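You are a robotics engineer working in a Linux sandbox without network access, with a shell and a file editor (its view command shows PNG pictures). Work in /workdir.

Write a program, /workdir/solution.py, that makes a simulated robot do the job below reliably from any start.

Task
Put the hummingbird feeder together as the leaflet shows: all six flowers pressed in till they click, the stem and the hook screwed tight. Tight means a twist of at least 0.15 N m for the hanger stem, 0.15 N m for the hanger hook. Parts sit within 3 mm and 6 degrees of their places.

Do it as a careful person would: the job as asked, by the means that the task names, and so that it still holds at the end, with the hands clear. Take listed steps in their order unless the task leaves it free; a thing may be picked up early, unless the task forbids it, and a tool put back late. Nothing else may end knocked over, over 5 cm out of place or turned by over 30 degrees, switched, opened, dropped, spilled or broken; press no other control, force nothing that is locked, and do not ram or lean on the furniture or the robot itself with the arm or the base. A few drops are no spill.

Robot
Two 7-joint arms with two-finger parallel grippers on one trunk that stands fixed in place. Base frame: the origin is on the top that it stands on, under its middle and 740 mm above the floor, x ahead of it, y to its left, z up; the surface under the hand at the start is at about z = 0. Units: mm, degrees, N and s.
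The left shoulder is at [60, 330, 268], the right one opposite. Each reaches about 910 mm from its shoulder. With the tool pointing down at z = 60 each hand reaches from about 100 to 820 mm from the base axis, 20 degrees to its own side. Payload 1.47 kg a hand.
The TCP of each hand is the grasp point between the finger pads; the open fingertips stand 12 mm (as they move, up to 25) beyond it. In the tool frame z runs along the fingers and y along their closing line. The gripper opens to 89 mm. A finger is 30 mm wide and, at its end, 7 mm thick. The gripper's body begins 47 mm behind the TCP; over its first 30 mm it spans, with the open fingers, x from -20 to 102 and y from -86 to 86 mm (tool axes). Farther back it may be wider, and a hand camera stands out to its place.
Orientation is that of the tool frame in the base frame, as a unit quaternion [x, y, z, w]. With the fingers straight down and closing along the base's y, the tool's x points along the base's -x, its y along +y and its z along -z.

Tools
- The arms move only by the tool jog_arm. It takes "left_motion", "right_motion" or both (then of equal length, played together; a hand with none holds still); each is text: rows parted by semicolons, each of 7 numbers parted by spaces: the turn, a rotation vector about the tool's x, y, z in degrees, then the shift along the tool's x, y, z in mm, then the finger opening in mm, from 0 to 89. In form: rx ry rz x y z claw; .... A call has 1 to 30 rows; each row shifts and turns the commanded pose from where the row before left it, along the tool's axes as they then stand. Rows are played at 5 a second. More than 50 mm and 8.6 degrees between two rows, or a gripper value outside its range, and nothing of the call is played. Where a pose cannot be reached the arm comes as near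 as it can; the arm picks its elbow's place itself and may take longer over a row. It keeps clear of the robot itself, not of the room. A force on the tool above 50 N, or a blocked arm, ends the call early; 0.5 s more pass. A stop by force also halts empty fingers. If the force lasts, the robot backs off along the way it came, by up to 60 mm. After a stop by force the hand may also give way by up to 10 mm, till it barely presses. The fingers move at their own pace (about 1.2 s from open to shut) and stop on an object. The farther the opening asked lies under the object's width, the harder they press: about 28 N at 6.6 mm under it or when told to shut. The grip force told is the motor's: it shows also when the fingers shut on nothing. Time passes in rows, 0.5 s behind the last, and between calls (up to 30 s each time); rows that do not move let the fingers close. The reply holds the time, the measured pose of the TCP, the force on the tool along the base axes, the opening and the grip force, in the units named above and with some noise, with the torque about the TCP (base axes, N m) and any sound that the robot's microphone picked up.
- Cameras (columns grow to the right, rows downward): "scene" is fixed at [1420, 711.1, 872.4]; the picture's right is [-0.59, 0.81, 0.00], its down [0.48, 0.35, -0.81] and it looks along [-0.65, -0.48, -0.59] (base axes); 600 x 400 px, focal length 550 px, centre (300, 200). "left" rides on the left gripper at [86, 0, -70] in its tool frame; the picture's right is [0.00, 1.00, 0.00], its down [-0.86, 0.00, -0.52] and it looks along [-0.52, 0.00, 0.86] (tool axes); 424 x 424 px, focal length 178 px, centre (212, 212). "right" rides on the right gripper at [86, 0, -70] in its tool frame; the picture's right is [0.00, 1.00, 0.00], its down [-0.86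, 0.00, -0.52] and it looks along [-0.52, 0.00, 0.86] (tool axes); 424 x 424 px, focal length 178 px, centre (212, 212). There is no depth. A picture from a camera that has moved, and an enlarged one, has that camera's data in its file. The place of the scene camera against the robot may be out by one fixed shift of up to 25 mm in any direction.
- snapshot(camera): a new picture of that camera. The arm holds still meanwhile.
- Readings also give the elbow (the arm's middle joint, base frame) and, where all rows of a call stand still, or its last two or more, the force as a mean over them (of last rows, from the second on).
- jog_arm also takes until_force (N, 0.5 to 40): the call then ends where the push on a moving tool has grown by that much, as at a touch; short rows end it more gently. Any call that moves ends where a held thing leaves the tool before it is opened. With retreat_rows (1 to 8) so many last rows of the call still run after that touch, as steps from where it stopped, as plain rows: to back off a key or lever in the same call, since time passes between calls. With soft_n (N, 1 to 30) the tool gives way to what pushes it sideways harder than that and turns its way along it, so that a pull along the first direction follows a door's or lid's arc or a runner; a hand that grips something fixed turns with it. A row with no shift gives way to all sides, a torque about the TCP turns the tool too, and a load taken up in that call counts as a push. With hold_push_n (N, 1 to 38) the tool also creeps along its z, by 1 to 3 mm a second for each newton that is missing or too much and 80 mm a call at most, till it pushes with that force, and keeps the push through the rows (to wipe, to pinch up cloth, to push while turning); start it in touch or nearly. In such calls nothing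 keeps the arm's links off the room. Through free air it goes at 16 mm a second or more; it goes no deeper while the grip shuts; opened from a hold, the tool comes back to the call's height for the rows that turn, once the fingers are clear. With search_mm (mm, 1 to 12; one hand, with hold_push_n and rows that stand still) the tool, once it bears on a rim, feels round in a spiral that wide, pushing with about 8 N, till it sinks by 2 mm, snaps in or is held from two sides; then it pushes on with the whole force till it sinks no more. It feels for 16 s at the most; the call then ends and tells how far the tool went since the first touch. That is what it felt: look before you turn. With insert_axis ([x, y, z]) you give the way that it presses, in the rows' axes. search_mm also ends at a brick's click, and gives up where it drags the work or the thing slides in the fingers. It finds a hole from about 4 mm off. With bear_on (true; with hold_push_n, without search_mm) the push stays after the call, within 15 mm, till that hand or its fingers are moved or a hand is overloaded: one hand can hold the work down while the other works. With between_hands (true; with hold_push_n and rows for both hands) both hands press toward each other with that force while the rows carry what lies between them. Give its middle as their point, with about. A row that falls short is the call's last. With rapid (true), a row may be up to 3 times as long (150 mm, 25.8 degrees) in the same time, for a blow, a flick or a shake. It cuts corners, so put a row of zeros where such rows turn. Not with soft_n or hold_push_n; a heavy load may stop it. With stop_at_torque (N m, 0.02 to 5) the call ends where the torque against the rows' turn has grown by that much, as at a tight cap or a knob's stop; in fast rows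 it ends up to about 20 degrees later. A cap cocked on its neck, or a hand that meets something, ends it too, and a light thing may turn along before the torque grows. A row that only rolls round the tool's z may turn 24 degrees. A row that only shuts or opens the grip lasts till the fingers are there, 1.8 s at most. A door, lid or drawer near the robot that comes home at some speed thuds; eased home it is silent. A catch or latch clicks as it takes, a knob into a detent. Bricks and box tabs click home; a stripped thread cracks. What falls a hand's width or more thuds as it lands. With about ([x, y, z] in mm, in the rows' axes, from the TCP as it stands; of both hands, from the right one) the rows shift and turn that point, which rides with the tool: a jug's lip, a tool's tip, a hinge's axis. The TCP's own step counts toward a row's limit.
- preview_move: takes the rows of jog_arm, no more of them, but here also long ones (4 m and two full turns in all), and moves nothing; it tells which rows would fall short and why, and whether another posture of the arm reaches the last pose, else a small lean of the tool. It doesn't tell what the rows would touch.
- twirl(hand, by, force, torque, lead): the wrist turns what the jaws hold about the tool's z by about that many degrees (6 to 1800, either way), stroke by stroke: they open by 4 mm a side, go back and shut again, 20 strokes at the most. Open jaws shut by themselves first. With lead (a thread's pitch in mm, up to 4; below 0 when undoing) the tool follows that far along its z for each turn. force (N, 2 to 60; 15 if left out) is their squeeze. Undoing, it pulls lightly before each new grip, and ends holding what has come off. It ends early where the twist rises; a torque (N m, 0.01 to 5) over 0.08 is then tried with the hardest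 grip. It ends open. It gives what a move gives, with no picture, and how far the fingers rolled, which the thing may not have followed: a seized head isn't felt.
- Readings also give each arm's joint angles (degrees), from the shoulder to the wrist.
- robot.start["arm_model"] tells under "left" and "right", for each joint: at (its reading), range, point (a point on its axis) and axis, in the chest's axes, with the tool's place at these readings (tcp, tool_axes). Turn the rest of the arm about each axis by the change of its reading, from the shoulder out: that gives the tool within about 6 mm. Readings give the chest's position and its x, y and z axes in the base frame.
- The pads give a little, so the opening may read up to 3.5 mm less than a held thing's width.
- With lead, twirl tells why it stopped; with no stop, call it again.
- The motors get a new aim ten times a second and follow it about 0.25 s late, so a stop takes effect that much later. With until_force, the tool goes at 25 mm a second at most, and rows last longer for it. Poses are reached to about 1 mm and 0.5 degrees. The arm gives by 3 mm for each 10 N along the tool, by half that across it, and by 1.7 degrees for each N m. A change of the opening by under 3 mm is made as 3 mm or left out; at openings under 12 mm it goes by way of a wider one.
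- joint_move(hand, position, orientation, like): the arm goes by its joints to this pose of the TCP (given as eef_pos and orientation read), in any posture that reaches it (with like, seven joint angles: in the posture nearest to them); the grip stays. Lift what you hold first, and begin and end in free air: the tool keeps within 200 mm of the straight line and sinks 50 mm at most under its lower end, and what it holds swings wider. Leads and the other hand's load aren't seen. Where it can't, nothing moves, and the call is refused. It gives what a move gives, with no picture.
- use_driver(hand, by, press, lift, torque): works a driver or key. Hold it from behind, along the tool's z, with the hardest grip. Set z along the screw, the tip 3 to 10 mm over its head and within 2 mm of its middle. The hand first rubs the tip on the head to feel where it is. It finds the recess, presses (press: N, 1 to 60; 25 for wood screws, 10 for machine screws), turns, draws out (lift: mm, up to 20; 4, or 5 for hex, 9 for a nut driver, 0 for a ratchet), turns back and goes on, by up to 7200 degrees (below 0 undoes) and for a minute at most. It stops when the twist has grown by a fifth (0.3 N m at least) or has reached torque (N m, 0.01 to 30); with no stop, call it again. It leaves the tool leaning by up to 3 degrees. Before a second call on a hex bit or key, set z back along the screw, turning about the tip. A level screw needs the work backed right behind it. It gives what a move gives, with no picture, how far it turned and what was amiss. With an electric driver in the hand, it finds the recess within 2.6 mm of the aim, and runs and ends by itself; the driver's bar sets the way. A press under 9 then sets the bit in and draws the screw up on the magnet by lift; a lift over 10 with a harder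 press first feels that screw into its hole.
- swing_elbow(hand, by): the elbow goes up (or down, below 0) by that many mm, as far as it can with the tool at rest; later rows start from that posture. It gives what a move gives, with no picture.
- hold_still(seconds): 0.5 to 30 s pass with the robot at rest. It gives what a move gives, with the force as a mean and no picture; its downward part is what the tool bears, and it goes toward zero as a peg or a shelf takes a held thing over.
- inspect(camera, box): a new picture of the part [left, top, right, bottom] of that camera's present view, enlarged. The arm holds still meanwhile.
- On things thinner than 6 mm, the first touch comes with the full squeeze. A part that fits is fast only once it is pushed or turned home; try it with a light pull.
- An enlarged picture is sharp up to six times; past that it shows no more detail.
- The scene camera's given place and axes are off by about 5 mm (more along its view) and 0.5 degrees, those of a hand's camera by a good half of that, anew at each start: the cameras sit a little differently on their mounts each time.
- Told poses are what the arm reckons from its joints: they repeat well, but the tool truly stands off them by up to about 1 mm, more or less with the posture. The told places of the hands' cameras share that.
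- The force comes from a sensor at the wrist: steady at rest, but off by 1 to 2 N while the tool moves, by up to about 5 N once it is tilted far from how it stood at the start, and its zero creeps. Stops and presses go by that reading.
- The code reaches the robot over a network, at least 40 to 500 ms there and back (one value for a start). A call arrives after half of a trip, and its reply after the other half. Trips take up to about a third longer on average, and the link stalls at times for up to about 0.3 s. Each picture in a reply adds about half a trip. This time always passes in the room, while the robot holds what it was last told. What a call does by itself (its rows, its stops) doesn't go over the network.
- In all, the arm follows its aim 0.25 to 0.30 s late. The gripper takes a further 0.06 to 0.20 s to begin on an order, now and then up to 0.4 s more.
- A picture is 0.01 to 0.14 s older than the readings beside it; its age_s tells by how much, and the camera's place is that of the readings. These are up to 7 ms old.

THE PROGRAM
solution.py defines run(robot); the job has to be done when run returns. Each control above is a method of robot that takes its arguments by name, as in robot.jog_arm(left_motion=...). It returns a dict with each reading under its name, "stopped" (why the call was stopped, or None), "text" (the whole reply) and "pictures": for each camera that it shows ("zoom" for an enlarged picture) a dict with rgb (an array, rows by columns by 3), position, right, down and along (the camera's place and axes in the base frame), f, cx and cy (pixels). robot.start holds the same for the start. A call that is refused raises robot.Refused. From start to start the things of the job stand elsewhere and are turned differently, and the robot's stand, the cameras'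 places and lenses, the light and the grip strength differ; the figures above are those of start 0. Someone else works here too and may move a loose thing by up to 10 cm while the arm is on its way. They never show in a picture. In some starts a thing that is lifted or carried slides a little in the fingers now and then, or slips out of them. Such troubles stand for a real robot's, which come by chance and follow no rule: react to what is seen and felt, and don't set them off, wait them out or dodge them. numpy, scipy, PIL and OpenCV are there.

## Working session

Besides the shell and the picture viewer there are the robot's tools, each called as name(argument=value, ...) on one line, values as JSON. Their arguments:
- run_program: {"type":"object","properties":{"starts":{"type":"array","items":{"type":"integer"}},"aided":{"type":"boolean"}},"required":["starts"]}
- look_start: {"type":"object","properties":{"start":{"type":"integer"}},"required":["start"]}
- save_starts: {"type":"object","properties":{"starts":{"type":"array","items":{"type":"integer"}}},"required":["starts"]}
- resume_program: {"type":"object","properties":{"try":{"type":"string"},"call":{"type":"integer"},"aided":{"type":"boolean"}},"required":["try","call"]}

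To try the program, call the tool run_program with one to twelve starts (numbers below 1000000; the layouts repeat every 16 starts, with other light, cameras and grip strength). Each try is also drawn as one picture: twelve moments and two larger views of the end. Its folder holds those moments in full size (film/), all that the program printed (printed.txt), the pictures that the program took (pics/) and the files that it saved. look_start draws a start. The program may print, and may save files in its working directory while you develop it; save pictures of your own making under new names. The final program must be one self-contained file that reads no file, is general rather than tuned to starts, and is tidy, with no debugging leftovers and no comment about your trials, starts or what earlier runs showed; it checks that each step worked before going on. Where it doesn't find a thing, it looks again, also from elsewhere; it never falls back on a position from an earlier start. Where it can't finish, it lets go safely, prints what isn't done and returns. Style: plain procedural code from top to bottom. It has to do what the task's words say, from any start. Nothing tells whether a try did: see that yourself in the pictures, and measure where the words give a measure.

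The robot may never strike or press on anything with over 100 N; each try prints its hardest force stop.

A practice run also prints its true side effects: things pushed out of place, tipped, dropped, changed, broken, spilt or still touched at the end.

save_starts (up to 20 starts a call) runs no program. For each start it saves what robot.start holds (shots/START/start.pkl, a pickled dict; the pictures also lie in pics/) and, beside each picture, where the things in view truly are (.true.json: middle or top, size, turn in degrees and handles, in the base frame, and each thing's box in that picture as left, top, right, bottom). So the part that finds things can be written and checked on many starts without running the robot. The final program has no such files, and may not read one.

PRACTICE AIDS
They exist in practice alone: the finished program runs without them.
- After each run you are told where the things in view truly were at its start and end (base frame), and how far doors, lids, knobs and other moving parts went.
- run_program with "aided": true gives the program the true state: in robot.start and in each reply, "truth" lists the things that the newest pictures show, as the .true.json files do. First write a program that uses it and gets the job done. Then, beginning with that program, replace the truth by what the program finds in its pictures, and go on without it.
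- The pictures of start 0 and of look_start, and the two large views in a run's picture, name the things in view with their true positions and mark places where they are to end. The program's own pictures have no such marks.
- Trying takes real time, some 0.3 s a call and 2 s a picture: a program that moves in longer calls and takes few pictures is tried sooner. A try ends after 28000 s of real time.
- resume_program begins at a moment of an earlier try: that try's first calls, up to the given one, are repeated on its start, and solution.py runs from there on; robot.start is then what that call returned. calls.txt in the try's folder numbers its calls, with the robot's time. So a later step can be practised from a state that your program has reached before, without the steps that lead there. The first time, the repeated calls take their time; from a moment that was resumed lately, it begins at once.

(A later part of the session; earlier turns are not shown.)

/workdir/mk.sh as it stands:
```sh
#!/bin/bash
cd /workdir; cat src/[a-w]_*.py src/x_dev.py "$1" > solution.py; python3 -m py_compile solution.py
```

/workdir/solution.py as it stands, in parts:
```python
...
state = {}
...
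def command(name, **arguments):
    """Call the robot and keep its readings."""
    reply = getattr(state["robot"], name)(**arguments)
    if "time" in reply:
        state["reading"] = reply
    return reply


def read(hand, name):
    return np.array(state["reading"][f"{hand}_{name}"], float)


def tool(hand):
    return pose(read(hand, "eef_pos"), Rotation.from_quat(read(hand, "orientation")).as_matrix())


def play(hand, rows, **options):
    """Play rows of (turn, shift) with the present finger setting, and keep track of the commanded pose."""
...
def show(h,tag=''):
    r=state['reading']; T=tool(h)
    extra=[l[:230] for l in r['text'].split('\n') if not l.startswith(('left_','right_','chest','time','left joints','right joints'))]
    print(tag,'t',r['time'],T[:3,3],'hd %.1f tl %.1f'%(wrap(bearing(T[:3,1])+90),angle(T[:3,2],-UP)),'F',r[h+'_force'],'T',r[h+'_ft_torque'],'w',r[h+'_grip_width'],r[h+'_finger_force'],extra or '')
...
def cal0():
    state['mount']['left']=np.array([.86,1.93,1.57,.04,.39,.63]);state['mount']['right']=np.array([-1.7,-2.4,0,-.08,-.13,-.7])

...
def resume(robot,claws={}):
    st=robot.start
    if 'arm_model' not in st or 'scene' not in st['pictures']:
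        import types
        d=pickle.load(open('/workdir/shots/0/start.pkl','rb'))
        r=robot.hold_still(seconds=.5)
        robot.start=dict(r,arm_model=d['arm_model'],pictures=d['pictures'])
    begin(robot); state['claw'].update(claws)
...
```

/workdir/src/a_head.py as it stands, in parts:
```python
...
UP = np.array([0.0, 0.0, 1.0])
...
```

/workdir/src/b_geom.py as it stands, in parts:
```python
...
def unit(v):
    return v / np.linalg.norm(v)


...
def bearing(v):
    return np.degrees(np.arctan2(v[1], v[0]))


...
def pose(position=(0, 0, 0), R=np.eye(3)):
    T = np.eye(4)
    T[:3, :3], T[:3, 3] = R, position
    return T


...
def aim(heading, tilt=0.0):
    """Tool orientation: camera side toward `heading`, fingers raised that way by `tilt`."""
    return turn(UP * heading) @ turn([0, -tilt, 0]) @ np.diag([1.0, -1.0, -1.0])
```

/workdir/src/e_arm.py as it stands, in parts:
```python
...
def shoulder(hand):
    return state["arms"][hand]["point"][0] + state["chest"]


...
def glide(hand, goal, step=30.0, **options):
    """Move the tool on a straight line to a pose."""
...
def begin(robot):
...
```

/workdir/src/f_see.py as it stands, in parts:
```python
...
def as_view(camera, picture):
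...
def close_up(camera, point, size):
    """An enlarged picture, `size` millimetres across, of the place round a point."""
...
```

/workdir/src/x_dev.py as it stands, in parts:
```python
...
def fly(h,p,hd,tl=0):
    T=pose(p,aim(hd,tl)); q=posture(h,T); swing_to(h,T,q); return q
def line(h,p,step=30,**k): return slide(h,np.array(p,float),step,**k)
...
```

```bash
cd /workdir; cut -c1-260 runs/015_start0/printed.txt | head -50
```

```text
[-175.  175.] [ 57.   31.3 -29.4  93.5  17.4  59.4 147.1]
grip t 172.1 [555.9  -5.9 135.8] hd 172.3 tl 0.3 F [0.3, 0.7, 0.4] T [0.06, 0.03, -0.01] w 19.8 28.1 
turn t 178.2 [556.7  -5.  134.4] hd -127.5 tl 0.6 F [-2.7, 0.6, 7.0] T [-0.02, 0.03, 0.01] w 19.8 28.2 
150.7
     [('dish', [556.0, -5.0], 169.0), ('cover', [557.0, -5.0], 104.0), ('stem', [557.0, -5.0], -32.0)] [57.0, 167.0]
grip t 185.5 [555.8  -6.  129.1] hd 173.2 tl 0.2 F [-0.2, 0.5, 0.4] T [0.02, 0.02, 0.0] w 19.8 27.5 
turn t 191.6 [556.6  -5.9 127.6] hd -127.0 tl 0.2 F [-2.9, -0.8, 7.3] T [0.01, 0.01, 0.02] w 19.4 27.4 
150.8
     [('dish', [557.0, -6.0], 169.0), ('cover', [558.0, -6.0], 104.0), ('stem', [557.0, -6.0], 28.0)] [56.0, 166.0]
grip t 199.1 [555.6  -6.1 122.9] hd 173.8 tl 0.1 F [-0.2, 0.5, 0.3] T [-0.03, -0.03, -0.01] w 18.6 28.3 
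turn t 205.6 [557.1  -6.1 121.4] hd -125.9 tl 0.5 F [-1.7, -2.1, 8.8] T [0.04, 0.04, 0.01] w 18.6 27.7 
150.0
     [('dish', [557.0, -6.0], 168.0), ('cover', [558.0, -6.0], 103.0), ('stem', [557.0, -6.0], 88.0)] [55.0, 166.0]
grip t 212.9 [556.2  -5.4 119.9] hd 174.6 tl 0.5 F [-2.2, -0.9, 5.7] T [-0.03, -0.07, -0.01] w 19.4 28.1 
turn t 218.9 [556.9  -4.7 119.2] hd -125.4 tl 0.3 F [-1.4, 0.6, 8.4] T [-0.03, -0.01, 0.02] w 19.4 28.0 
150.6
     [('dish', [557.0, -5.0], 169.0), ('cover', [558.0, -5.0], 104.0), ('stem', [557.0, -5.0], 76.0)] [55.0, 166.0]
grip t 226.2 [556.9  -4.7 119.6] hd 174.6 tl 0.5 F [-2.1, -0.8, 10.2] T [-0.14, 0.02, -0.02] w 19.4 27.6 
turn t 232.3 [557.2  -5.  119. ] hd -125.4 tl 0.3 F [-0.6, -0.3, 8.3] T [-0.06, 0.0, 0.02] w 19.4 28.3 
151.1
     [('dish', [557.0, -5.0], 168.0), ('cover', [558.0, -5.0], 103.0), ('stem', [557.0, -5.0], 75.0)] [55.0, 166.0]
grip t 239.8 [556.9  -4.7 119.7] hd 175.8 tl 0.3 F [-0.6, -0.1, 8.0] T [-0.12, 0.02, 0.01] w 19.4 28.4 
turn t 245.9 [557.1  -4.9 118.9] hd -124.1 tl 0.3 F [0.7, 0.8, 8.0] T [-0.15, 0.32, 0.03] w 19.4 28.3 
150.4
     [('dish', [557.0, -5.0], 169.0), ('cover', [558.0, -5.0], 104.0), ('stem', [557.0, -5.0], 76.0)] [55.0, 166.0]
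grip t 253.4 [557.5  -4.9 119.6] hd 176.0 tl 0.6 F [0.4, -0.9, 7.9] T [-0.06, 0.07, -0.01] w 19.4 27.8 
turn t 259.5 [557.3  -4.7 119.1] hd -123.9 tl 0.3 F [0.8, -0.1, 7.7] T [-0.13, 0.23, 0.02] w 19.4 27.8 
150.4
     [('dish', [557.0, -5.0], 169.0), ('cover', [558.0, -5.0], 104.0), ('stem', [557.0, -5.0], 76.0)] [55.0, 166.0]
more t 261.4 [557.3  -4.7 119. ] hd -130.1 tl 0.3 F [0.7, 0.3, 8.2] T [-0.16, 0.27, 0.02] w 19.4 27.7 
     [('dish', [557.0, -5.0], 169.0), ('cover', [558.0, -5.0], 104.0), ('stem', [557.0, -5.0], 70.0)] [55.0, 165.0]
more t 263.4 [557.3  -4.7 119. ] hd -135.9 tl 0.3 F [-0.3, -0.1, 9.6] T [-0.22, 0.24, 0.02] w 19.4 28.0 
     [('dish', [557.0, -5.0], 169.0), ('cover', [558.0, -5.0], 104.0), ('stem', [557.0, -5.0], 64.0)] [55.0, 165.0]
more t 265.3 [557.3  -4.7 119. ] hd -141.8 tl 0.4 F [-0.3, -0.4, 8.0] T [0.06, 0.04, -0.01] w 19.4 28.0 
     [('dish', [557.0, -5.0], 169.0), ('cover', [558.0, -5.0], 104.0), ('stem', [557.0, -5.0], 58.0)] [55.0, 165.0]
more t 267.2 [557.4  -4.7 119. ] hd -148.2 tl 0.3 F [-0.1, -0.3, 7.9] T [-0.02, 0.05, 0.01] w 19.4 28.1 
     [('dish', [557.0, -5.0], 169.0), ('cover', [558.0, -5.0], 104.0), ('stem', [557.0, -5.0], 51.0)] [55.0, 165.0]
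more t 269.1 [557.4  -4.7 119. ] hd -154.0 tl 0.3 F [-0.9, -0.7, 8.3] T [0.07, 0.02, 0.01] w 19.4 28.3 
     [('dish', [557.0, -5.0], 169.0), ('cover', [558.0, -5.0], 104.0), ('stem', [557.0, -5.0], 46.0)] [55.0, 165.0]
more t 271.1 [557.4  -4.7 119. ] hd -160.0 tl 0.3 F [-0.2, 0.2, 6.6] T [0.03, -0.01, 0.01] w 19.4 28.3 
     [('dish', [557.0, -5.0], 169.0), ('cover', [558.0, -5.0], 104.0), ('stem', [557.0, -5.0], 40.0)] [55.0, 165.0]
time: 271.1
left_eef_pos: [399.6, 560.2, 279.4]
left_orientation: [0.966, 0.257, -0.001, 0.0]
left_force: [-0.1, -0.4, 0.3]
left_mean force: [-0.02, -0.27, 0.26]
left_ft_torque: [0.04, -0.02, 0.01]
left_grip_width: 37.6
left_finger_force: 0.0
left_joint angles: [-32.8, -12.9, -1.2, 122.0, -0.3, 71.0, -4.1]
```

```bash
cd /workdir; ls -ld --time-style=full-iso runs/01[2-5]*/solution.py runs/01[2-5]*/film.png
cat > e.py <<'EOF'
def rel():
    t={x['name']:x for x in command('snapshot',camera='scene').get('truth') or []}
    print('    ',[(n[7:],t[n]['centre'][:2],t[n]['yaw']) for n in t if n[7:] in('dish','cover','stem')], t['hanger stem']['foot_top_z'])
def roll(h,by,step=24,**k):
    n=int(np.ceil(abs(by)/step)); return play(h,[np.array([0,0,by/n,0,0,0])]*n+[np.zeros(6)]*2,**k)
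def regrip(h,z):
    state['claw'][h]=30; play(h,[np.zeros(6)]); show(h,'open'); state['aimed'][h]=tool(h); 
    n=14; by=-150-read(h,'joint angles')[6]; dz=tool(h)[2,3]-z
    play(h,[np.array([0,0,0,0,0,dz])]+[np.array([0,0,by/n,0,0,0])]*n)
    state['claw'][h]=0; play(h,[np.zeros(6)]); show(h,'grip')
def run(robot):
    resume(robot,dict(left=38,right=0)); cal0(); h='right'
    z=139.3
    for k in range(7):
        regrip(h,z)
        r=roll(h,300,step=24 if k<3 else 10,hold_push_n=10,stop_at_torque=.08); show(h,'turn'); print(read(h,'joint angles')[6]); z=tool(h)[2,3]
        if r['stopped']: break
    rel()
    if read(h,'joint angles')[6]>60: regrip(h,z)
    for k in range(5):
        r=roll(h,15,step=5,hold_push_n=10); show(h,'more10')
    rel()
    for k in range(3):
        r=roll(h,15,step=5,hold_push_n=20); show(h,'more20')
    rel()
EOF
./mk.sh e.py
```

```text
-rw-r--r-- 1 agent agent 1779639 1970-01-01 00:00:00.000000000 +0000 runs/012_start0/film.png
-rw-r--r-- 1 agent agent   22727 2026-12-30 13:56:23.019057262 +0000 runs/012_start0/solution.py
-rw-r--r-- 1 agent agent 1473401 1970-01-01 00:00:00.000000000 +0000 runs/013_start0/film.png
-rw-r--r-- 1 agent agent   22442 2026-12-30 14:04:06.179442435 +0000 runs/013_start0/solution.py
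-rw-r--r-- 1 agent agent 1708358 1970-01-01 00:00:00.000000000 +0000 runs/014_start0/film.png
-rw-r--r-- 1 agent agent   21599 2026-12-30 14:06:52.745100077 +0000 runs/014_start0/solution.py
-rw-r--r-- 1 agent agent 1541387 1970-01-01 00:00:00.000000000 +0000 runs/015_start0/film.png
-rw-r--r-- 1 agent agent   22033 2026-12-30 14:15:33.416583733 +0000 runs/015_start0/solution.py
```

resume_program(try="013_start0", call=128, aided=true)

```text
start 0: the program ran to its end; ended at 285 s after 46 calls; force stops 0; side effects: hf stem is still touched; picture: runs/016_start0/film.png
truly, at the start (base frame, mm): feeder dish middle [552.0, -6.0, 30.0], turned 171.0 degrees; feeder cover middle [634.0, -293.0, 24.0], turned 106.0 degrees; ant moat middle [480.0, 296.0, 25.0], turned 151.0 degrees; feeder flower middle [600.0, 166.0, 22.0], turned 27.0 degrees; feeder flower middle [569.0, 440.0, 22.0], turned 136.0 degrees; feeder flower middle [364.0, 298.0, 22.0], turned 148.0 degrees; feeder flower middle [365.0, 194.0, 19.0], turned 84.0 degrees; feeder flower middle [446.0, 147.0, 9.0], turned -106.0 degrees; feeder flower middle [664.0, 431.0, 22.0], turned 134.0 degrees; hanger stem middle [450.0, 220.0, 65.0], turned 90.0 degrees; hanger hook middle [690.0, 279.0, 12.0], turned -108.0 degrees; feeder leaflet middle [202.0, 8.0, 133.0], turned 81.0 degrees; white peg board middle [520.0, 305.0, 12.0], turned 90.0 degrees
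truly, at the end (base frame, mm): feeder dish middle [558.0, -5.0, 30.0], turned 169.0 degrees; feeder cover middle [559.0, -5.0, 41.0], turned 104.0 degrees; ant moat middle [480.0, 296.0, 25.0], turned 151.0 degrees; feeder flower middle [600.0, 166.0, 22.0], turned 27.0 degrees; feeder flower middle [545.0, 48.0, 43.0], turned 96.0 degrees; feeder flower middle [364.0, 298.0, 22.0], turned 148.0 degrees; feeder flower middle [365.0, 194.0, 19.0], turned 84.0 degrees; feeder flower middle [597.0, 33.0, 43.0], turned -100.0 degrees; feeder flower middle [664.0, 431.0, 22.0], turned 134.0 degrees; hanger stem middle [558.0, -5.0, 111.0], turned 55.0 degrees; hanger hook middle [690.0, 279.0, 12.0], turned -108.0 degrees; white peg board middle [520.0, 305.0, 12.0], turned 90.0 degrees; feeder leaflet middle [202.0, 8.0, 133.0], turned 81.0 degrees; white cutting board middle [537.0, -344.0, 5.0], turned 95.0 degrees
 T [0.01, 0.02, 0.01] w 19.4 27.7 
turn t 217.2 [557.7  -5.2 119.1] hd -125.6 tl 0.3 F [-1.6, -0.5, 9.9] T [-0.07, 0.01, -0.01] w 19.4 27.7 
150.7
open t 218.9 [557.6  -5.2 119.2] hd -125.6 tl 0.3 F [0.2, 0.4, 0.6] T [-0.03, -0.01, 0.0] w 30.0 0.1 
grip t 223.9 [557.7  -4.8 120.1] hd 174.8 tl 0.6 F [-0.7, -1.9, 11.5] T [-0.08, -0.04, 0.01] w 19.4 27.8 
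turn t 231.6 [557.9  -5.1 119.5] hd -125.0 tl 0.3 F [-1.6, -1.2, 9.7] T [-0.02, 0.04, 0.02] w 19.4 28.2 
150.8
open t 233.3 [557.8  -5.1 119.6] hd -125.0 tl 0.3 F [-0.1, 0.1, 0.6] T [-0.02, -0.02, 0.0] w 30.0 0.1 
grip t 238.5 [558.1  -4.9 120.3] hd 176.0 tl 0.7 F [-0.1, -0.7, 10.8] T [-0.19, 0.02, 0.0] w 19.4 27.9 
turn t 248.3 [558.2  -5.1 119.5] hd -123.9 tl 0.3 F [1.0, 1.2, 10.3] T [-0.2, 0.33, -0.01] w 19.4 27.8 
150.2
open t 250.0 [558.1  -5.2 119.6] hd -123.9 tl 0.3 F [0.1, -0.1, 0.5] T [0.02, 0.04, -0.01] w 30.0 0.1 
grip t 255.1 [558.1  -4.6 119.9] hd 176.0 tl 0.7 F [-0.3, -1.1, 12.4] T [-0.09, -0.01, 0.01] w 19.4 27.7 
turn t 264.1 [557.9  -4.6 119.5] hd -123.9 tl 0.3 F [1.6, 0.7, 10.3] T [-0.2, 0.35, 0.02] w 19.4 27.6 
150.3
     [('dish', [558.0, -5.0], 170.0), ('cover', [559.0, -5.0], 105.0), ('stem', [558.0, -5.0], -125.0)] [55.0, 166.0]
open t 266.0 [557.7  -4.7 119.6] hd -123.9 tl 0.3 F [0.2, -0.1, 0.7] T [0.01, 0.02, 0.0] w 30.0 0.0 
grip t 271.0 [558.1  -4.7 120. ] hd 176.3 tl 0.6 F [0.7, -0.3, 10.8] T [0.03, 0.04, 0.01] w 19.4 27.5 
more10 t 272.7 [558.1  -4.8 120. ] hd 161.6 tl 0.6 F [1.6, 0.9, 9.3] T [-0.3, -0.07, 0.01] w 19.4 28.4 
more10 t 274.4 [558.1  -4.9 119.9] hd 146.8 tl 0.6 F [1.2, 1.0, 8.9] T [-0.18, -0.07, 0.01] w 19.4 27.9 
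more10 t 276.1 [558.2  -4.8 119.9] hd 131.7 tl 0.6 F [-1.6, -1.8, 11.2] T [-0.19, -0.01, -0.03] w 19.4 27.6 
more10 t 277.7 [558.1  -4.7 119.9] hd 116.5 tl 0.6 F [2.0, 1.9, 9.0] T [-0.4, 0.17, 0.03] w 19.4 27.4 
more10 t 279.4 [558.   -4.7 119.8] hd 101.6 tl 0.5 F [0.2, -0.1, 9.7] T [-0.37, 0.18, -0.03] w 19.4 28.9 
     [('dish', [558.0, -5.0], 169.0), ('cover', [559.0, -5.0], 104.0), ('stem', [558.0, -5.0], 100.0)] [56.0, 167.0]
more20 t 281.3 [558.1  -4.5 119.7] hd 86.7 tl 0.3 F [-5.9, -3.9, 20.9] T [-0.37, 0.29, 0.01] w 19.4 27.6 
more20 t 283.0 [558.1  -4.4 119.7] hd 71.4 tl 0.3 F [-3.1, -2.7, 20.1] T [-0.24, 0.47, 0.0] w 19.4 28.0 
more20 t 284.7 [558.3  -4.3 119.6] hd 56.3 tl 0.4 F [-4.1, -2.6, 19.1] T [-0.14, 0.23, 0.01] w 19.4 27.8 
     [('dish', [558.0, -5.0], 169.0), ('cover', [559.0, -5.0], 104.0), ('stem', [558.0, -5.0], 55.0)] [56.0, 166.0]
```

```bash
cd /workdir; cut -c1-260 runs/016_start0/printed.txt | head -50
```

```text
open t 167.2 [556.   -4.9 139. ] hd -124.8 tl 0.3 F [0.5, -0.2, 0.2] T [0.03, 0.06, 0.0] w 29.6 0.1 
grip t 172.3 [555.8  -6.  136. ] hd 172.3 tl 0.3 F [0.6, 0.4, 0.3] T [0.09, 0.05, 0.01] w 19.8 28.2 
turn t 177.3 [557.   -4.8 134.7] hd -127.9 tl 0.5 F [-2.5, 0.9, 9.7] T [-0.04, -0.01, 0.02] w 19.8 28.3 
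151.1
open t 179.0 [556.8  -5.  134.7] hd -127.9 tl 0.5 F [0.0, 0.2, 0.4] T [-0.03, -0.01, -0.01] w 29.6 0.0 
grip t 184.0 [555.8  -5.7 127.4] hd 173.5 tl 0.3 F [0.1, 0.7, -0.3] T [0.05, -0.01, 0.0] w 19.4 27.5 
turn t 189.9 [556.8  -5.9 126.1] hd -126.8 tl 0.6 F [-3.9, -1.6, 10.8] T [0.02, 0.06, 0.02] w 19.4 27.8 
150.6
open t 191.7 [556.6  -6.2 126. ] hd -126.8 tl 0.5 F [0.2, 0.1, 0.4] T [-0.01, 0.02, 0.0] w 30.4 0.1 
grip t 196.8 [556.   -5.1 120.3] hd 173.7 tl 0.2 F [0.7, 0.5, 2.7] T [0.04, 0.06, 0.01] w 19.4 27.8 
turn t 201.4 [556.4  -6.1 119.1] hd -126.2 tl 0.2 F [-3.3, -1.9, 9.5] T [-0.04, 0.1, 0.01] w 19.4 27.6 
150.4
open t 203.5 [556.1  -6.3 119.2] hd -126.3 tl 0.3 F [0.4, 0.1, 0.4] T [-0.01, 0.07, 0.0] w 30.4 0.0 
grip t 208.6 [557.1  -5.5 120.3] hd 174.2 tl 0.3 F [-1.1, -2.0, 9.1] T [0.01, 0.02, 0.01] w 19.4 27.7 
turn t 217.2 [557.7  -5.2 119.1] hd -125.6 tl 0.3 F [-1.6, -0.5, 9.9] T [-0.07, 0.01, -0.01] w 19.4 27.7 
150.7
open t 218.9 [557.6  -5.2 119.2] hd -125.6 tl 0.3 F [0.2, 0.4, 0.6] T [-0.03, -0.01, 0.0] w 30.0 0.1 
grip t 223.9 [557.7  -4.8 120.1] hd 174.8 tl 0.6 F [-0.7, -1.9, 11.5] T [-0.08, -0.04, 0.01] w 19.4 27.8 
turn t 231.6 [557.9  -5.1 119.5] hd -125.0 tl 0.3 F [-1.6, -1.2, 9.7] T [-0.02, 0.04, 0.02] w 19.4 28.2 
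150.8
open t 233.3 [557.8  -5.1 119.6] hd -125.0 tl 0.3 F [-0.1, 0.1, 0.6] T [-0.02, -0.02, 0.0] w 30.0 0.1 
grip t 238.5 [558.1  -4.9 120.3] hd 176.0 tl 0.7 F [-0.1, -0.7, 10.8] T [-0.19, 0.02, 0.0] w 19.4 27.9 
turn t 248.3 [558.2  -5.1 119.5] hd -123.9 tl 0.3 F [1.0, 1.2, 10.3] T [-0.2, 0.33, -0.01] w 19.4 27.8 
150.2
open t 250.0 [558.1  -5.2 119.6] hd -123.9 tl 0.3 F [0.1, -0.1, 0.5] T [0.02, 0.04, -0.01] w 30.0 0.1 
grip t 255.1 [558.1  -4.6 119.9] hd 176.0 tl 0.7 F [-0.3, -1.1, 12.4] T [-0.09, -0.01, 0.01] w 19.4 27.7 
turn t 264.1 [557.9  -4.6 119.5] hd -123.9 tl 0.3 F [1.6, 0.7, 10.3] T [-0.2, 0.35, 0.02] w 19.4 27.6 
150.3
     [('dish', [558.0, -5.0], 170.0), ('cover', [559.0, -5.0], 105.0), ('stem', [558.0, -5.0], -125.0)] [55.0, 166.0]
open t 266.0 [557.7  -4.7 119.6] hd -123.9 tl 0.3 F [0.2, -0.1, 0.7] T [0.01, 0.02, 0.0] w 30.0 0.0 
grip t 271.0 [558.1  -4.7 120. ] hd 176.3 tl 0.6 F [0.7, -0.3, 10.8] T [0.03, 0.04, 0.01] w 19.4 27.5 
more10 t 272.7 [558.1  -4.8 120. ] hd 161.6 tl 0.6 F [1.6, 0.9, 9.3] T [-0.3, -0.07, 0.01] w 19.4 28.4 
more10 t 274.4 [558.1  -4.9 119.9] hd 146.8 tl 0.6 F [1.2, 1.0, 8.9] T [-0.18, -0.07, 0.01] w 19.4 27.9 
more10 t 276.1 [558.2  -4.8 119.9] hd 131.7 tl 0.6 F [-1.6, -1.8, 11.2] T [-0.19, -0.01, -0.03] w 19.4 27.6 
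more10 t 277.7 [558.1  -4.7 119.9] hd 116.5 tl 0.6 F [2.0, 1.9, 9.0] T [-0.4, 0.17, 0.03] w 19.4 27.4 
more10 t 279.4 [558.   -4.7 119.8] hd 101.6 tl 0.5 F [0.2, -0.1, 9.7] T [-0.37, 0.18, -0.03] w 19.4 28.9 
     [('dish', [558.0, -5.0], 169.0), ('cover', [559.0, -5.0], 104.0), ('stem', [558.0, -5.0], 100.0)] [56.0, 167.0]
more20 t 281.3 [558.1  -4.5 119.7] hd 86.7 tl 0.3 F [-5.9, -3.9, 20.9] T [-0.37, 0.29, 0.01] w 19.4 27.6 
more20 t 283.0 [558.1  -4.4 119.7] hd 71.4 tl 0.3 F [-3.1, -2.7, 20.1] T [-0.24, 0.47, 0.0] w 19.4 28.0 
more20 t 284.7 [558.3  -4.3 119.6] hd 56.3 tl 0.4 F [-4.1, -2.6, 19.1] T [-0.14, 0.23, 0.01] w 19.4 27.8 
     [('dish', [558.0, -5.0], 169.0), ('cover', [559.0, -5.0], 104.0), ('stem', [558.0, -5.0], 55.0)] [56.0, 166.0]
```

```bash
cd /workdir
cat > e.py <<'EOF'
def rel():
    t={x['name']:x for x in command('snapshot',camera='scene').get('truth') or []}
    print('    ',[(n[7:],t[n]['centre'][:2],t[n]['yaw']) for n in t if n[7:] in('dish','cover','stem')], t['hanger stem']['foot_top_z'])
def J(h,rows,**k):
    return command('jog_arm',**{h+'_motion':'; '.join('0 0 %.2f 0 0 %.3f %.1f'%tuple(r) for r in rows)},**k)
def run(robot):
    resume(robot,dict(left=38,right=0)); cal0(); h='right'
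    J(h,[(0,-3.3,0),(0,0,30)]); show(h,'open')
    for k in range(7):
        by=-160-read(h,'joint angles')[6]
        J(h,[(by/14,0,30)]*14+[(0,0,0)]); show(h,'grip')
        n=14 if k<3 else 28
        r=J(h,[(0,4,0)]+[(320/n,.9/n,0)]*n,stop_at_torque=.08); show(h,'turn'); print(read(h,'joint angles')[6])
        if r['stopped']: break
        J(h,[(0,-4,0),(0,0,30)]); show(h,'open')
        if tool(h)[2,3]<128: return
    rel()
    if read(h,'joint angles')[6]>60:
        J(h,[(0,-4,0),(0,0,30)]+[(-20,0,30)]*8+[(0,0,0),(0,4,0)]); show(h,'regrip')
    for k in range(4):
        J(h,[(5,0,0)]*3); show(h,'more')
    rel()
    for k in range(3):
        J(h,[(0,2,0)]+[(5,0,0)]*3); show(h,'more+2')
    rel()
EOF
./mk.sh e.py
```

```text
(no output)
```

resume_program(try="013_start0", call=128, aided=true)

```text
start 0: the program ran to its end; ended at 228 s after 25 calls; force stops 0; side effects: hf stem is still touched; picture: runs/017_start0/film.png
truly, at the start (base frame, mm): feeder dish middle [552.0, -6.0, 30.0], turned 171.0 degrees; feeder cover middle [634.0, -293.0, 24.0], turned 106.0 degrees; ant moat middle [480.0, 296.0, 25.0], turned 151.0 degrees; feeder flower middle [600.0, 166.0, 22.0], turned 27.0 degrees; feeder flower middle [569.0, 440.0, 22.0], turned 136.0 degrees; feeder flower middle [364.0, 298.0, 22.0], turned 148.0 degrees; feeder flower middle [365.0, 194.0, 19.0], turned 84.0 degrees; feeder flower middle [446.0, 147.0, 9.0], turned -106.0 degrees; feeder flower middle [664.0, 431.0, 22.0], turned 134.0 degrees; hanger stem middle [450.0, 220.0, 65.0], turned 90.0 degrees; hanger hook middle [690.0, 279.0, 12.0], turned -108.0 degrees; feeder leaflet middle [202.0, 8.0, 133.0], turned 81.0 degrees; white peg board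 middle [520.0, 305.0, 12.0], turned 90.0 degrees
truly, at the end (base frame, mm): feeder dish middle [558.0, -3.0, 30.0], turned 62.0 degrees; feeder cover middle [558.0, -4.0, 41.0], turned -3.0 degrees; ant moat middle [480.0, 296.0, 25.0], turned 151.0 degrees; feeder flower middle [600.0, 166.0, 22.0], turned 27.0 degrees; feeder flower middle [612.0, -7.0, 43.0], turned -12.0 degrees; feeder flower middle [364.0, 298.0, 22.0], turned 148.0 degrees; feeder flower middle [365.0, 194.0, 19.0], turned 84.0 degrees; feeder flower middle [583.0, -52.0, 43.0], turned 153.0 degrees; feeder flower middle [664.0, 431.0, 22.0], turned 134.0 degrees; hanger stem middle [558.0, -3.0, 109.0], turned -30.0 degrees; hanger hook middle [690.0, 279.0, 12.0], turned -108.0 degrees; white peg board middle [520.0, 305.0, 12.0], turned 90.0 degrees; feeder leaflet middle [202.0, 8.0, 133.0], turned 81.0 degrees; white cutting board middle [537.0, -344.0, 5.0], turned 95.0 degrees
 tl 0.5 F [0.1, 1.7, 4.7] T [0.0, 0.0, 0.01] w 19.8 27.4 
159.0
open t 177.8 [555.7  -6.2 137. ] hd -137.8 tl 0.0 F [0.2, 0.0, -0.1] T [0.0, 0.03, 0.0] w 29.6 0.0 
grip t 182.4 [555.8  -5.9 137.8] hd -178.7 tl 0.3 F [0.5, 0.3, 0.0] T [0.07, 0.04, 0.01] w 19.4 28.2 
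turn t 186.9 [556.7  -5.8 136.6] hd -138.6 tl 0.2 F [-2.0, -0.4, 7.4] T [0.0, -0.02, 0.0] w 19.4 27.6 
159.6
open t 188.4 [555.9  -6.5 135.7] hd -139.1 tl 0.2 F [0.0, -0.2, -0.4] T [0.03, 0.0, -0.01] w 29.6 0.1 
grip t 193.1 [556.1  -6.3 135.5] hd -178.7 tl 0.1 F [0.4, -0.3, -0.1] T [0.04, 0.07, 0.02] w 19.8 27.9 
turn t 197.2 [556.4  -6.2 134.4] hd -138.8 tl 0.5 F [-1.7, -0.4, 5.8] T [-0.04, 0.05, 0.02] w 19.8 28.1 
159.1
open t 198.7 [555.9  -6.5 134.3] hd -138.8 tl 0.1 F [0.2, 0.2, -0.1] T [-0.03, 0.02, -0.01] w 29.6 0.1 
grip t 203.3 [556.   -6.  134.6] hd -179.7 tl 0.2 F [0.3, 0.0, 0.0] T [0.03, 0.09, 0.02] w 19.8 28.4 
turn t 210.2 [557.   -5.7 132.9] hd -139.8 tl 0.4 F [1.7, 1.2, 1.5] T [-0.02, -0.02, 0.01] w 19.4 28.0 
159.8
open t 211.7 [555.8  -6.6 134.5] hd -139.8 tl 0.2 F [0.4, 0.1, -0.1] T [-0.01, 0.05, 0.0] w 29.6 0.2 
grip t 216.2 [556.3  -6.5 134.3] hd -179.7 tl 0.0 F [-0.2, -0.8, 0.1] T [-0.11, 0.06, 0.0] w 19.8 27.9 
turn t 217.4 [557.2  -5.2 134. ] hd 172.9 tl 0.3 F [-0.1, 0.0, 0.6] T [-0.07, 0.09, 0.06] w 19.8 27.8 ['stopped in row 4 (right hand): the torque grew by the amount asked; the commanded pose is now the measured one']
-132.7
     [('dish', [557.0, -5.0], 158.0), ('cover', [557.0, -6.0], 93.0), ('stem', [557.0, -5.0], 68.0)] [54.0, 165.0]
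more t 219.0 [557.3  -5.1 134. ] hd 157.6 tl 0.3 F [0.7, 0.1, 0.2] T [0.09, -0.01, -0.01] w 19.8 27.6 
more t 220.3 [557.2  -4.8 133.9] hd 142.7 tl 0.3 F [0.5, 0.5, 0.0] T [-0.09, 0.07, 0.03] w 19.4 28.1 
more t 221.6 [557.   -4.  133.7] hd 127.8 tl 0.4 F [0.3, 0.5, 0.2] T [0.04, -0.05, -0.04] w 19.4 27.7 
more t 222.8 [557.6  -4.6 133.8] hd 112.4 tl 0.3 F [0.1, 0.0, 0.2] T [0.02, -0.06, 0.03] w 19.4 28.1 
     [('dish', [557.0, -4.0], 100.0), ('cover', [557.0, -5.0], 35.0), ('stem', [557.0, -4.0], 10.0)] [54.0, 165.0]
more+2 t 224.6 [557.6  -4.2 133.6] hd 97.5 tl 0.6 F [0.4, 0.0, 2.3] T [0.06, -0.12, 0.1] w 19.4 28.1 
more+2 t 226.1 [557.8  -4.3 133.4] hd 82.6 tl 0.6 F [1.5, -0.5, 5.0] T [0.02, 0.03, 0.1] w 19.4 28.3 
more+2 t 227.5 [558.2  -3.6 133.1] hd 68.0 tl 0.9 F [1.0, 0.5, 7.1] T [0.04, 0.11, 0.18] w 19.4 27.6 
     [('dish', [558.0, -3.0], 62.0), ('cover', [558.0, -4.0], -3.0), ('stem', [558.0, -3.0], -30.0)] [54.0, 165.0]
```

```bash
cd /workdir; cut -c1-330 runs/017_start0/printed.txt | head -50
```

```text
open t 166.5 [556.3  -6.5 138.8] hd -124.8 tl 0.1 F [0.0, 0.0, 0.2] T [0.0, 0.0, -0.01] w 29.6 0.1 
grip t 171.0 [555.9  -6.  138.6] hd -177.9 tl 0.2 F [-0.1, 0.0, 0.2] T [0.06, -0.03, -0.03] w 19.8 27.5 
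turn t 176.3 [556.8  -5.  137.8] hd -137.8 tl 0.5 F [0.1, 1.7, 4.7] T [0.0, 0.0, 0.01] w 19.8 27.4 
159.0
open t 177.8 [555.7  -6.2 137. ] hd -137.8 tl 0.0 F [0.2, 0.0, -0.1] T [0.0, 0.03, 0.0] w 29.6 0.0 
grip t 182.4 [555.8  -5.9 137.8] hd -178.7 tl 0.3 F [0.5, 0.3, 0.0] T [0.07, 0.04, 0.01] w 19.4 28.2 
turn t 186.9 [556.7  -5.8 136.6] hd -138.6 tl 0.2 F [-2.0, -0.4, 7.4] T [0.0, -0.02, 0.0] w 19.4 27.6 
159.6
open t 188.4 [555.9  -6.5 135.7] hd -139.1 tl 0.2 F [0.0, -0.2, -0.4] T [0.03, 0.0, -0.01] w 29.6 0.1 
grip t 193.1 [556.1  -6.3 135.5] hd -178.7 tl 0.1 F [0.4, -0.3, -0.1] T [0.04, 0.07, 0.02] w 19.8 27.9 
turn t 197.2 [556.4  -6.2 134.4] hd -138.8 tl 0.5 F [-1.7, -0.4, 5.8] T [-0.04, 0.05, 0.02] w 19.8 28.1 
159.1
open t 198.7 [555.9  -6.5 134.3] hd -138.8 tl 0.1 F [0.2, 0.2, -0.1] T [-0.03, 0.02, -0.01] w 29.6 0.1 
grip t 203.3 [556.   -6.  134.6] hd -179.7 tl 0.2 F [0.3, 0.0, 0.0] T [0.03, 0.09, 0.02] w 19.8 28.4 
turn t 210.2 [557.   -5.7 132.9] hd -139.8 tl 0.4 F [1.7, 1.2, 1.5] T [-0.02, -0.02, 0.01] w 19.4 28.0 
159.8
open t 211.7 [555.8  -6.6 134.5] hd -139.8 tl 0.2 F [0.4, 0.1, -0.1] T [-0.01, 0.05, 0.0] w 29.6 0.2 
grip t 216.2 [556.3  -6.5 134.3] hd -179.7 tl 0.0 F [-0.2, -0.8, 0.1] T [-0.11, 0.06, 0.0] w 19.8 27.9 
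turn t 217.4 [557.2  -5.2 134. ] hd 172.9 tl 0.3 F [-0.1, 0.0, 0.6] T [-0.07, 0.09, 0.06] w 19.8 27.8 ['stopped in row 4 (right hand): the torque grew by the amount asked; the commanded pose is now the measured one']
-132.7
     [('dish', [557.0, -5.0], 158.0), ('cover', [557.0, -6.0], 93.0), ('stem', [557.0, -5.0], 68.0)] [54.0, 165.0]
more t 219.0 [557.3  -5.1 134. ] hd 157.6 tl 0.3 F [0.7, 0.1, 0.2] T [0.09, -0.01, -0.01] w 19.8 27.6 
more t 220.3 [557.2  -4.8 133.9] hd 142.7 tl 0.3 F [0.5, 0.5, 0.0] T [-0.09, 0.07, 0.03] w 19.4 28.1 
more t 221.6 [557.   -4.  133.7] hd 127.8 tl 0.4 F [0.3, 0.5, 0.2] T [0.04, -0.05, -0.04] w 19.4 27.7 
more t 222.8 [557.6  -4.6 133.8] hd 112.4 tl 0.3 F [0.1, 0.0, 0.2] T [0.02, -0.06, 0.03] w 19.4 28.1 
     [('dish', [557.0, -4.0], 100.0), ('cover', [557.0, -5.0], 35.0), ('stem', [557.0, -4.0], 10.0)] [54.0, 165.0]
more+2 t 224.6 [557.6  -4.2 133.6] hd 97.5 tl 0.6 F [0.4, 0.0, 2.3] T [0.06, -0.12, 0.1] w 19.4 28.1 
more+2 t 226.1 [557.8  -4.3 133.4] hd 82.6 tl 0.6 F [1.5, -0.5, 5.0] T [0.02, 0.03, 0.1] w 19.4 28.3 
more+2 t 227.5 [558.2  -3.6 133.1] hd 68.0 tl 0.9 F [1.0, 0.5, 7.1] T [0.04, 0.11, 0.18] w 19.4 27.6 
     [('dish', [558.0, -3.0], 62.0), ('cover', [558.0, -4.0], -3.0), ('stem', [558.0, -3.0], -30.0)] [54.0, 165.0]
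```

```bash
cd /workdir
ls shots/0 shots/0/pics; python3 - <<'EOF'
import json,glob,numpy as np
print(json.load(open(glob.glob('shots/0/pics/*scene*.true.json')[0])).__class__)
for s in range(16):
    T={}
    things=[]
    for f in glob.glob(f'shots/{s}/pics/*.true.json'):
        d=json.load(open(f)); d=d if isinstance(d,list) else d['things']
        for t in d:
            if not any(t['name']==u['name'] and t['centre']==u['centre'] for u in things): things.append(t)
    if s==0: print(things[0])
    b=[t for t in things if 'peg' in t['name']][0]
    a=np.radians(b['yaw']-90); R=np.array([[np.cos(a),np.sin(a)],[-np.sin(a),np.cos(a)]])
    out=[]
    for t in things:
        n=t['name'].split()[-1]
        if n in('flower','hook','moat','stem'):
            p=R@(np.array(t['centre'][:2])-b['centre'][:2]); out.append('%s(%d,%d z%d t%d)'%(n[0],p[0],p[1],t['foot_top_z'][0],t['tilt']))
    print(s,b['centre'][:2],b['size'] if 'size' in b else '',' '.join(sorted(out)))
EOF
```

```text
shots/0:
pics
start.pkl

shots/0/pics:
000_left.json
000_left.png
000_left.true.json
000_right.json
000_right.png
000_right.true.json
000_scene.json
000_scene.png
000_scene.true.json
<class 'dict'>
{'name': 'feeder dish', 'centre': [552.0, -6.0, 30.0], 'size': [150.0, 148.0, 60.0], 'yaw': 171.0, 'tilt': 0, 'foot_top_z': [0.0, 60.0], 'box': [239, 190, 298, 232]}
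0 [520.0, 305.0] [280.0, 330.0, 24.0] f(-155,-111 z1 t59) f(-156,-7 z10 t0) f(-74,-158 z-13 t58) f(144,126 z10 t0) f(49,135 z10 t0) f(80,-139 z10 t0) h(170,-26 z-1 t87) m(-40,-9 z10 t0) s(-70,-85 z10 t0)
1 [571.0, 201.0] [280.0, 330.0, 24.0] f(-10,72 z10 t0) f(-145,11 z10 t0) f(-74,-131 z10 t0) f(140,-27 z10 t0) f(142,86 z-3 t58) f(50,115 z2 t58) h(165,-135 z-11 t115) m(17,-150 z-4 t22) s(-68,-85 z10 t0)
2 [522.0, 298.0] [280.0, 330.0, 24.0] f(-142,-69 z10 t0) f(-76,-1 z10 t0) f(0,-15 z10 t0) f(158,81 z10 t0) f(3,-100 z10 t0) f(77,-96 z2 t58) h(157,145 z-8 t87) m(-132,104 z10 t0) s(-69,-85 z10 t0)
3 [570.0, 205.0] [280.0, 330.0, 24.0] f(-140,-110 z10 t0) f(-179,22 z-13 t58) f(-5,-169 z-12 t58) f(11,88 z2 t58) f(115,156 z-12 t58) f(131,-114 z10 t0) h(74,-40 z0 t101) m(152,59 z10 t0) s(-70,-85 z10 t0)
4 [581.0, 197.0] [280.0, 330.0, 24.0] f(-126,23 z10 t0) f(-136,-28 z10 t0) f(-15,81 z10 t0) f(-6,-128 z10 t0) f(-96,79 z10 t0) f(41,71 z15 t0) h(58,-119 z0 t101) m(-12,-29 z10 t0) s(-69,-85 z10 t0)
5 [471.0, 203.0] [280.0, 330.0, 24.0] f(-128,131 z10 t0) f(-156,-79 z10 t0) f(122,137 z10 t0) f(13,-122 z10 t0) f(175,11 z-12 t58) f(5,5 z10 t0) h(-128,26 z0 t101) m(-66,59 z10 t0) s(-70,-85 z10 t0)
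6 [570.0, 155.0] [280.0, 330.0, 24.0] f(-157,-62 z10 t0) f(-8,153 z-13 t58) f(128,170 z-12 t58) f(147,71 z10 t0) f(44,-120 z-3 t58) f(67,83 z-2 t58) h(-147,78 z0 t102) m(-50,18 z10 t0) s(-70,-85 z10 t0)
7 [567.0, 147.0] [280.0, 330.0, 24.0] f(-144,56 z10 t0) f(-55,95 z10 t0) f(143,-58 z2 t58) f(187,146 z-12 t58) f(66,-28 z10 t0) f(79,-114 z10 t0) h(-130,138 z-1 t85) m(-27,-9 z10 t0) s(-69,-84 z10 t0)
8 [531.0, 249.0] [280.0, 330.0, 24.0] f(-114,-55 z10 t0) f(-146,-121 z10 t0) f(-87,6 z10 t0) f(10,153 z-12 t58) f(143,-125 z10 t0) f(8,24 z10 t0) h(-134,98 z0 t101) m(73,-149 z-5 t22) s(-71,-84 z10 t0)
9 [570.0, 105.0] [280.0, 330.0, 24.0] f(-122,-77 z10 t0) f(-15,56 z-3 t58) f(-150,34 z10 t0) f(-157,86 z10 t0) f(179,32 z-8 t58) f(88,122 z10 t0) h(-80,141 z-1 t86) m(-82,37 z10 t0) s(-70,-85 z10 t0)
10 [570.0, 205.0] [280.0, 330.0, 24.0] f(-121,93 z10 t0) f(-189,9 z-12 t58) f(147,1 z10 t0) f(151,-73 z10 t0) f(194,105 z-8 t58) f(8,148 z-5 t88) h(-3,-11 z0 t101) m(76,-133 z10 t0) s(-70,-85 z10 t0)
11 [521.0, 307.0] [280.0, 330.0, 24.0] f(-136,40 z10 t0) f(107,-116 z10 t0) f(11,47 z10 t0) f(137,-25 z10 t0) f(187,-139 z-13 t58) f(98,149 z-8 t58) h(-105,131 z-2 t84) m(-17,127 z10 t0) s(-70,-84 z10 t0)
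12 [565.0, 157.0] [280.0, 330.0, 24.0] f(-136,88 z10 t0) f(-25,120 z10 t0) f(-7,35 z10 t0) f(116,135 z10 t0) f(159,2 z10 t0) f(160,-86 z10 t0) h(-75,-34 z0 t101) m(-173,-8 z-6 t23) s(-70,-85 z10 t0)
13 [568.0, 163.0] [280.0, 330.0, 24.0] f(-126,-118 z10 t0) f(-136,-36 z10 t0) f(-4,-115 z10 t0) f(137,100 z2 t58) f(69,53 z10 t0) f(83,150 z-11 t56) h(-36,-20 z0 t101) m(158,-75 z10 t0) s(-69,-86 z10 t0)
14 [570.0, 155.0] [280.0, 330.0, 24.0] f(-121,-168 z-13 t58) f(10,-92 z-3 t58) f(106,120 z10 t0) f(161,84 z10 t0) f(188,21 z-13 t58) f(78,35 z-2 t58) h(-61,134 z-7 t109) m(-157,139 z10 t0) s(-70,-85 z10 t0)
15 [570.0, 155.0] [280.0, 330.0, 24.0] f(-102,156 z-13 t58) f(-121,-60 z10 t0) f(-56,-27 z10 t0) f(-76,25 z10 t0) f(130,-112 z-2 t58) f(30,-128 z10 t0) h(144,33 z0 t101) m(142,152 z-4 t20) s(-70,-85 z10 t0)
```

```bash
cd /workdir; cat > gather.py <<'EOF'
def pack(v): return dict(v,rgb=np.clip(np.round(v['rgb']),0,255).astype(np.uint8))
def run(robot):
    begin(robot); log=[]; truth=[]
    def note(r):
        for t in r.get('truth') or []:
            if not any(t['name']==u['name'] and np.linalg.norm(np.subtract(t['centre'],u['centre']))<8 for u in truth): truth.append(t)
    note(robot.start)
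    def snap(h,tag):
        r=command('snapshot',camera=h); note(r); log.append((tag,pack(as_view(h,r['pictures'][h])),r.get('truth')))
    def zoom(h,tag,p,size): log.append((tag,pack(close_up(h,np.array(p,float),size)),None))
    fly('right',[540,-90,300],0,5); snap('right','A'); line('right',[540,-330,300],45); snap('right','B')
    c=np.array([t for t in truth if 'cover' in t['name']][0]['centre']); c[2]=20
    az=bearing(c-shoulder('right'))
    for k,(roll,d,side) in enumerate([(-110,150,0),(0,150,50),(110,150,0),(20,80,-25)]):
        R=aim(az+roll); glide('right',pose(c+UP*d+R[:,1]*side,R),40); zoom('right','cal%d'%k,c,230)
    c=np.array([t for t in truth if 'dish' in t['name']][0]['centre'])
    fly('right',[c[0],c[1],170],bearing(c-shoulder('right'))); snap('right','dishw'); zoom('right','post',c,100)
    fly('right',[380,-480,300],-20)
    fly('left',[540,110,300],0,15); snap('left','C'); line('left',[540,350,300],45); snap('left','D')
    parts=[t for t in truth if t['name'].split()[-1] in('flower','hook','moat','stem')]
    for k,t in enumerate(sorted(parts,key=lambda t:t['centre'][1])):
        c=np.array(t['centre']); n=t['name'].split()[-1]; off=c-shoulder('left'); az=bearing(off); d=np.linalg.norm(off[:2])
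        p=c-unit(off*[1,1,0])*max(0,d-660); p[2]=190 if n=='stem' else 155
        size={'flower':80,'hook':110,'moat':110,'stem':170}[n]; s=1 if k%2 else -1
        fly('left',p,az+50*s); zoom('left','%s %d a'%(n,k),c,size)
        play('left',[np.array([0,0,20*s,0,0,0])]*5+[np.zeros(6)]); zoom('left','%s %d b'%(n,k),c,size); log[-1]=log[-1][:2]+(t,)
    pickle.dump((log,truth),open('log.pkl','wb'))
EOF
./mk.sh gather.py
```

```text
(no output)
```

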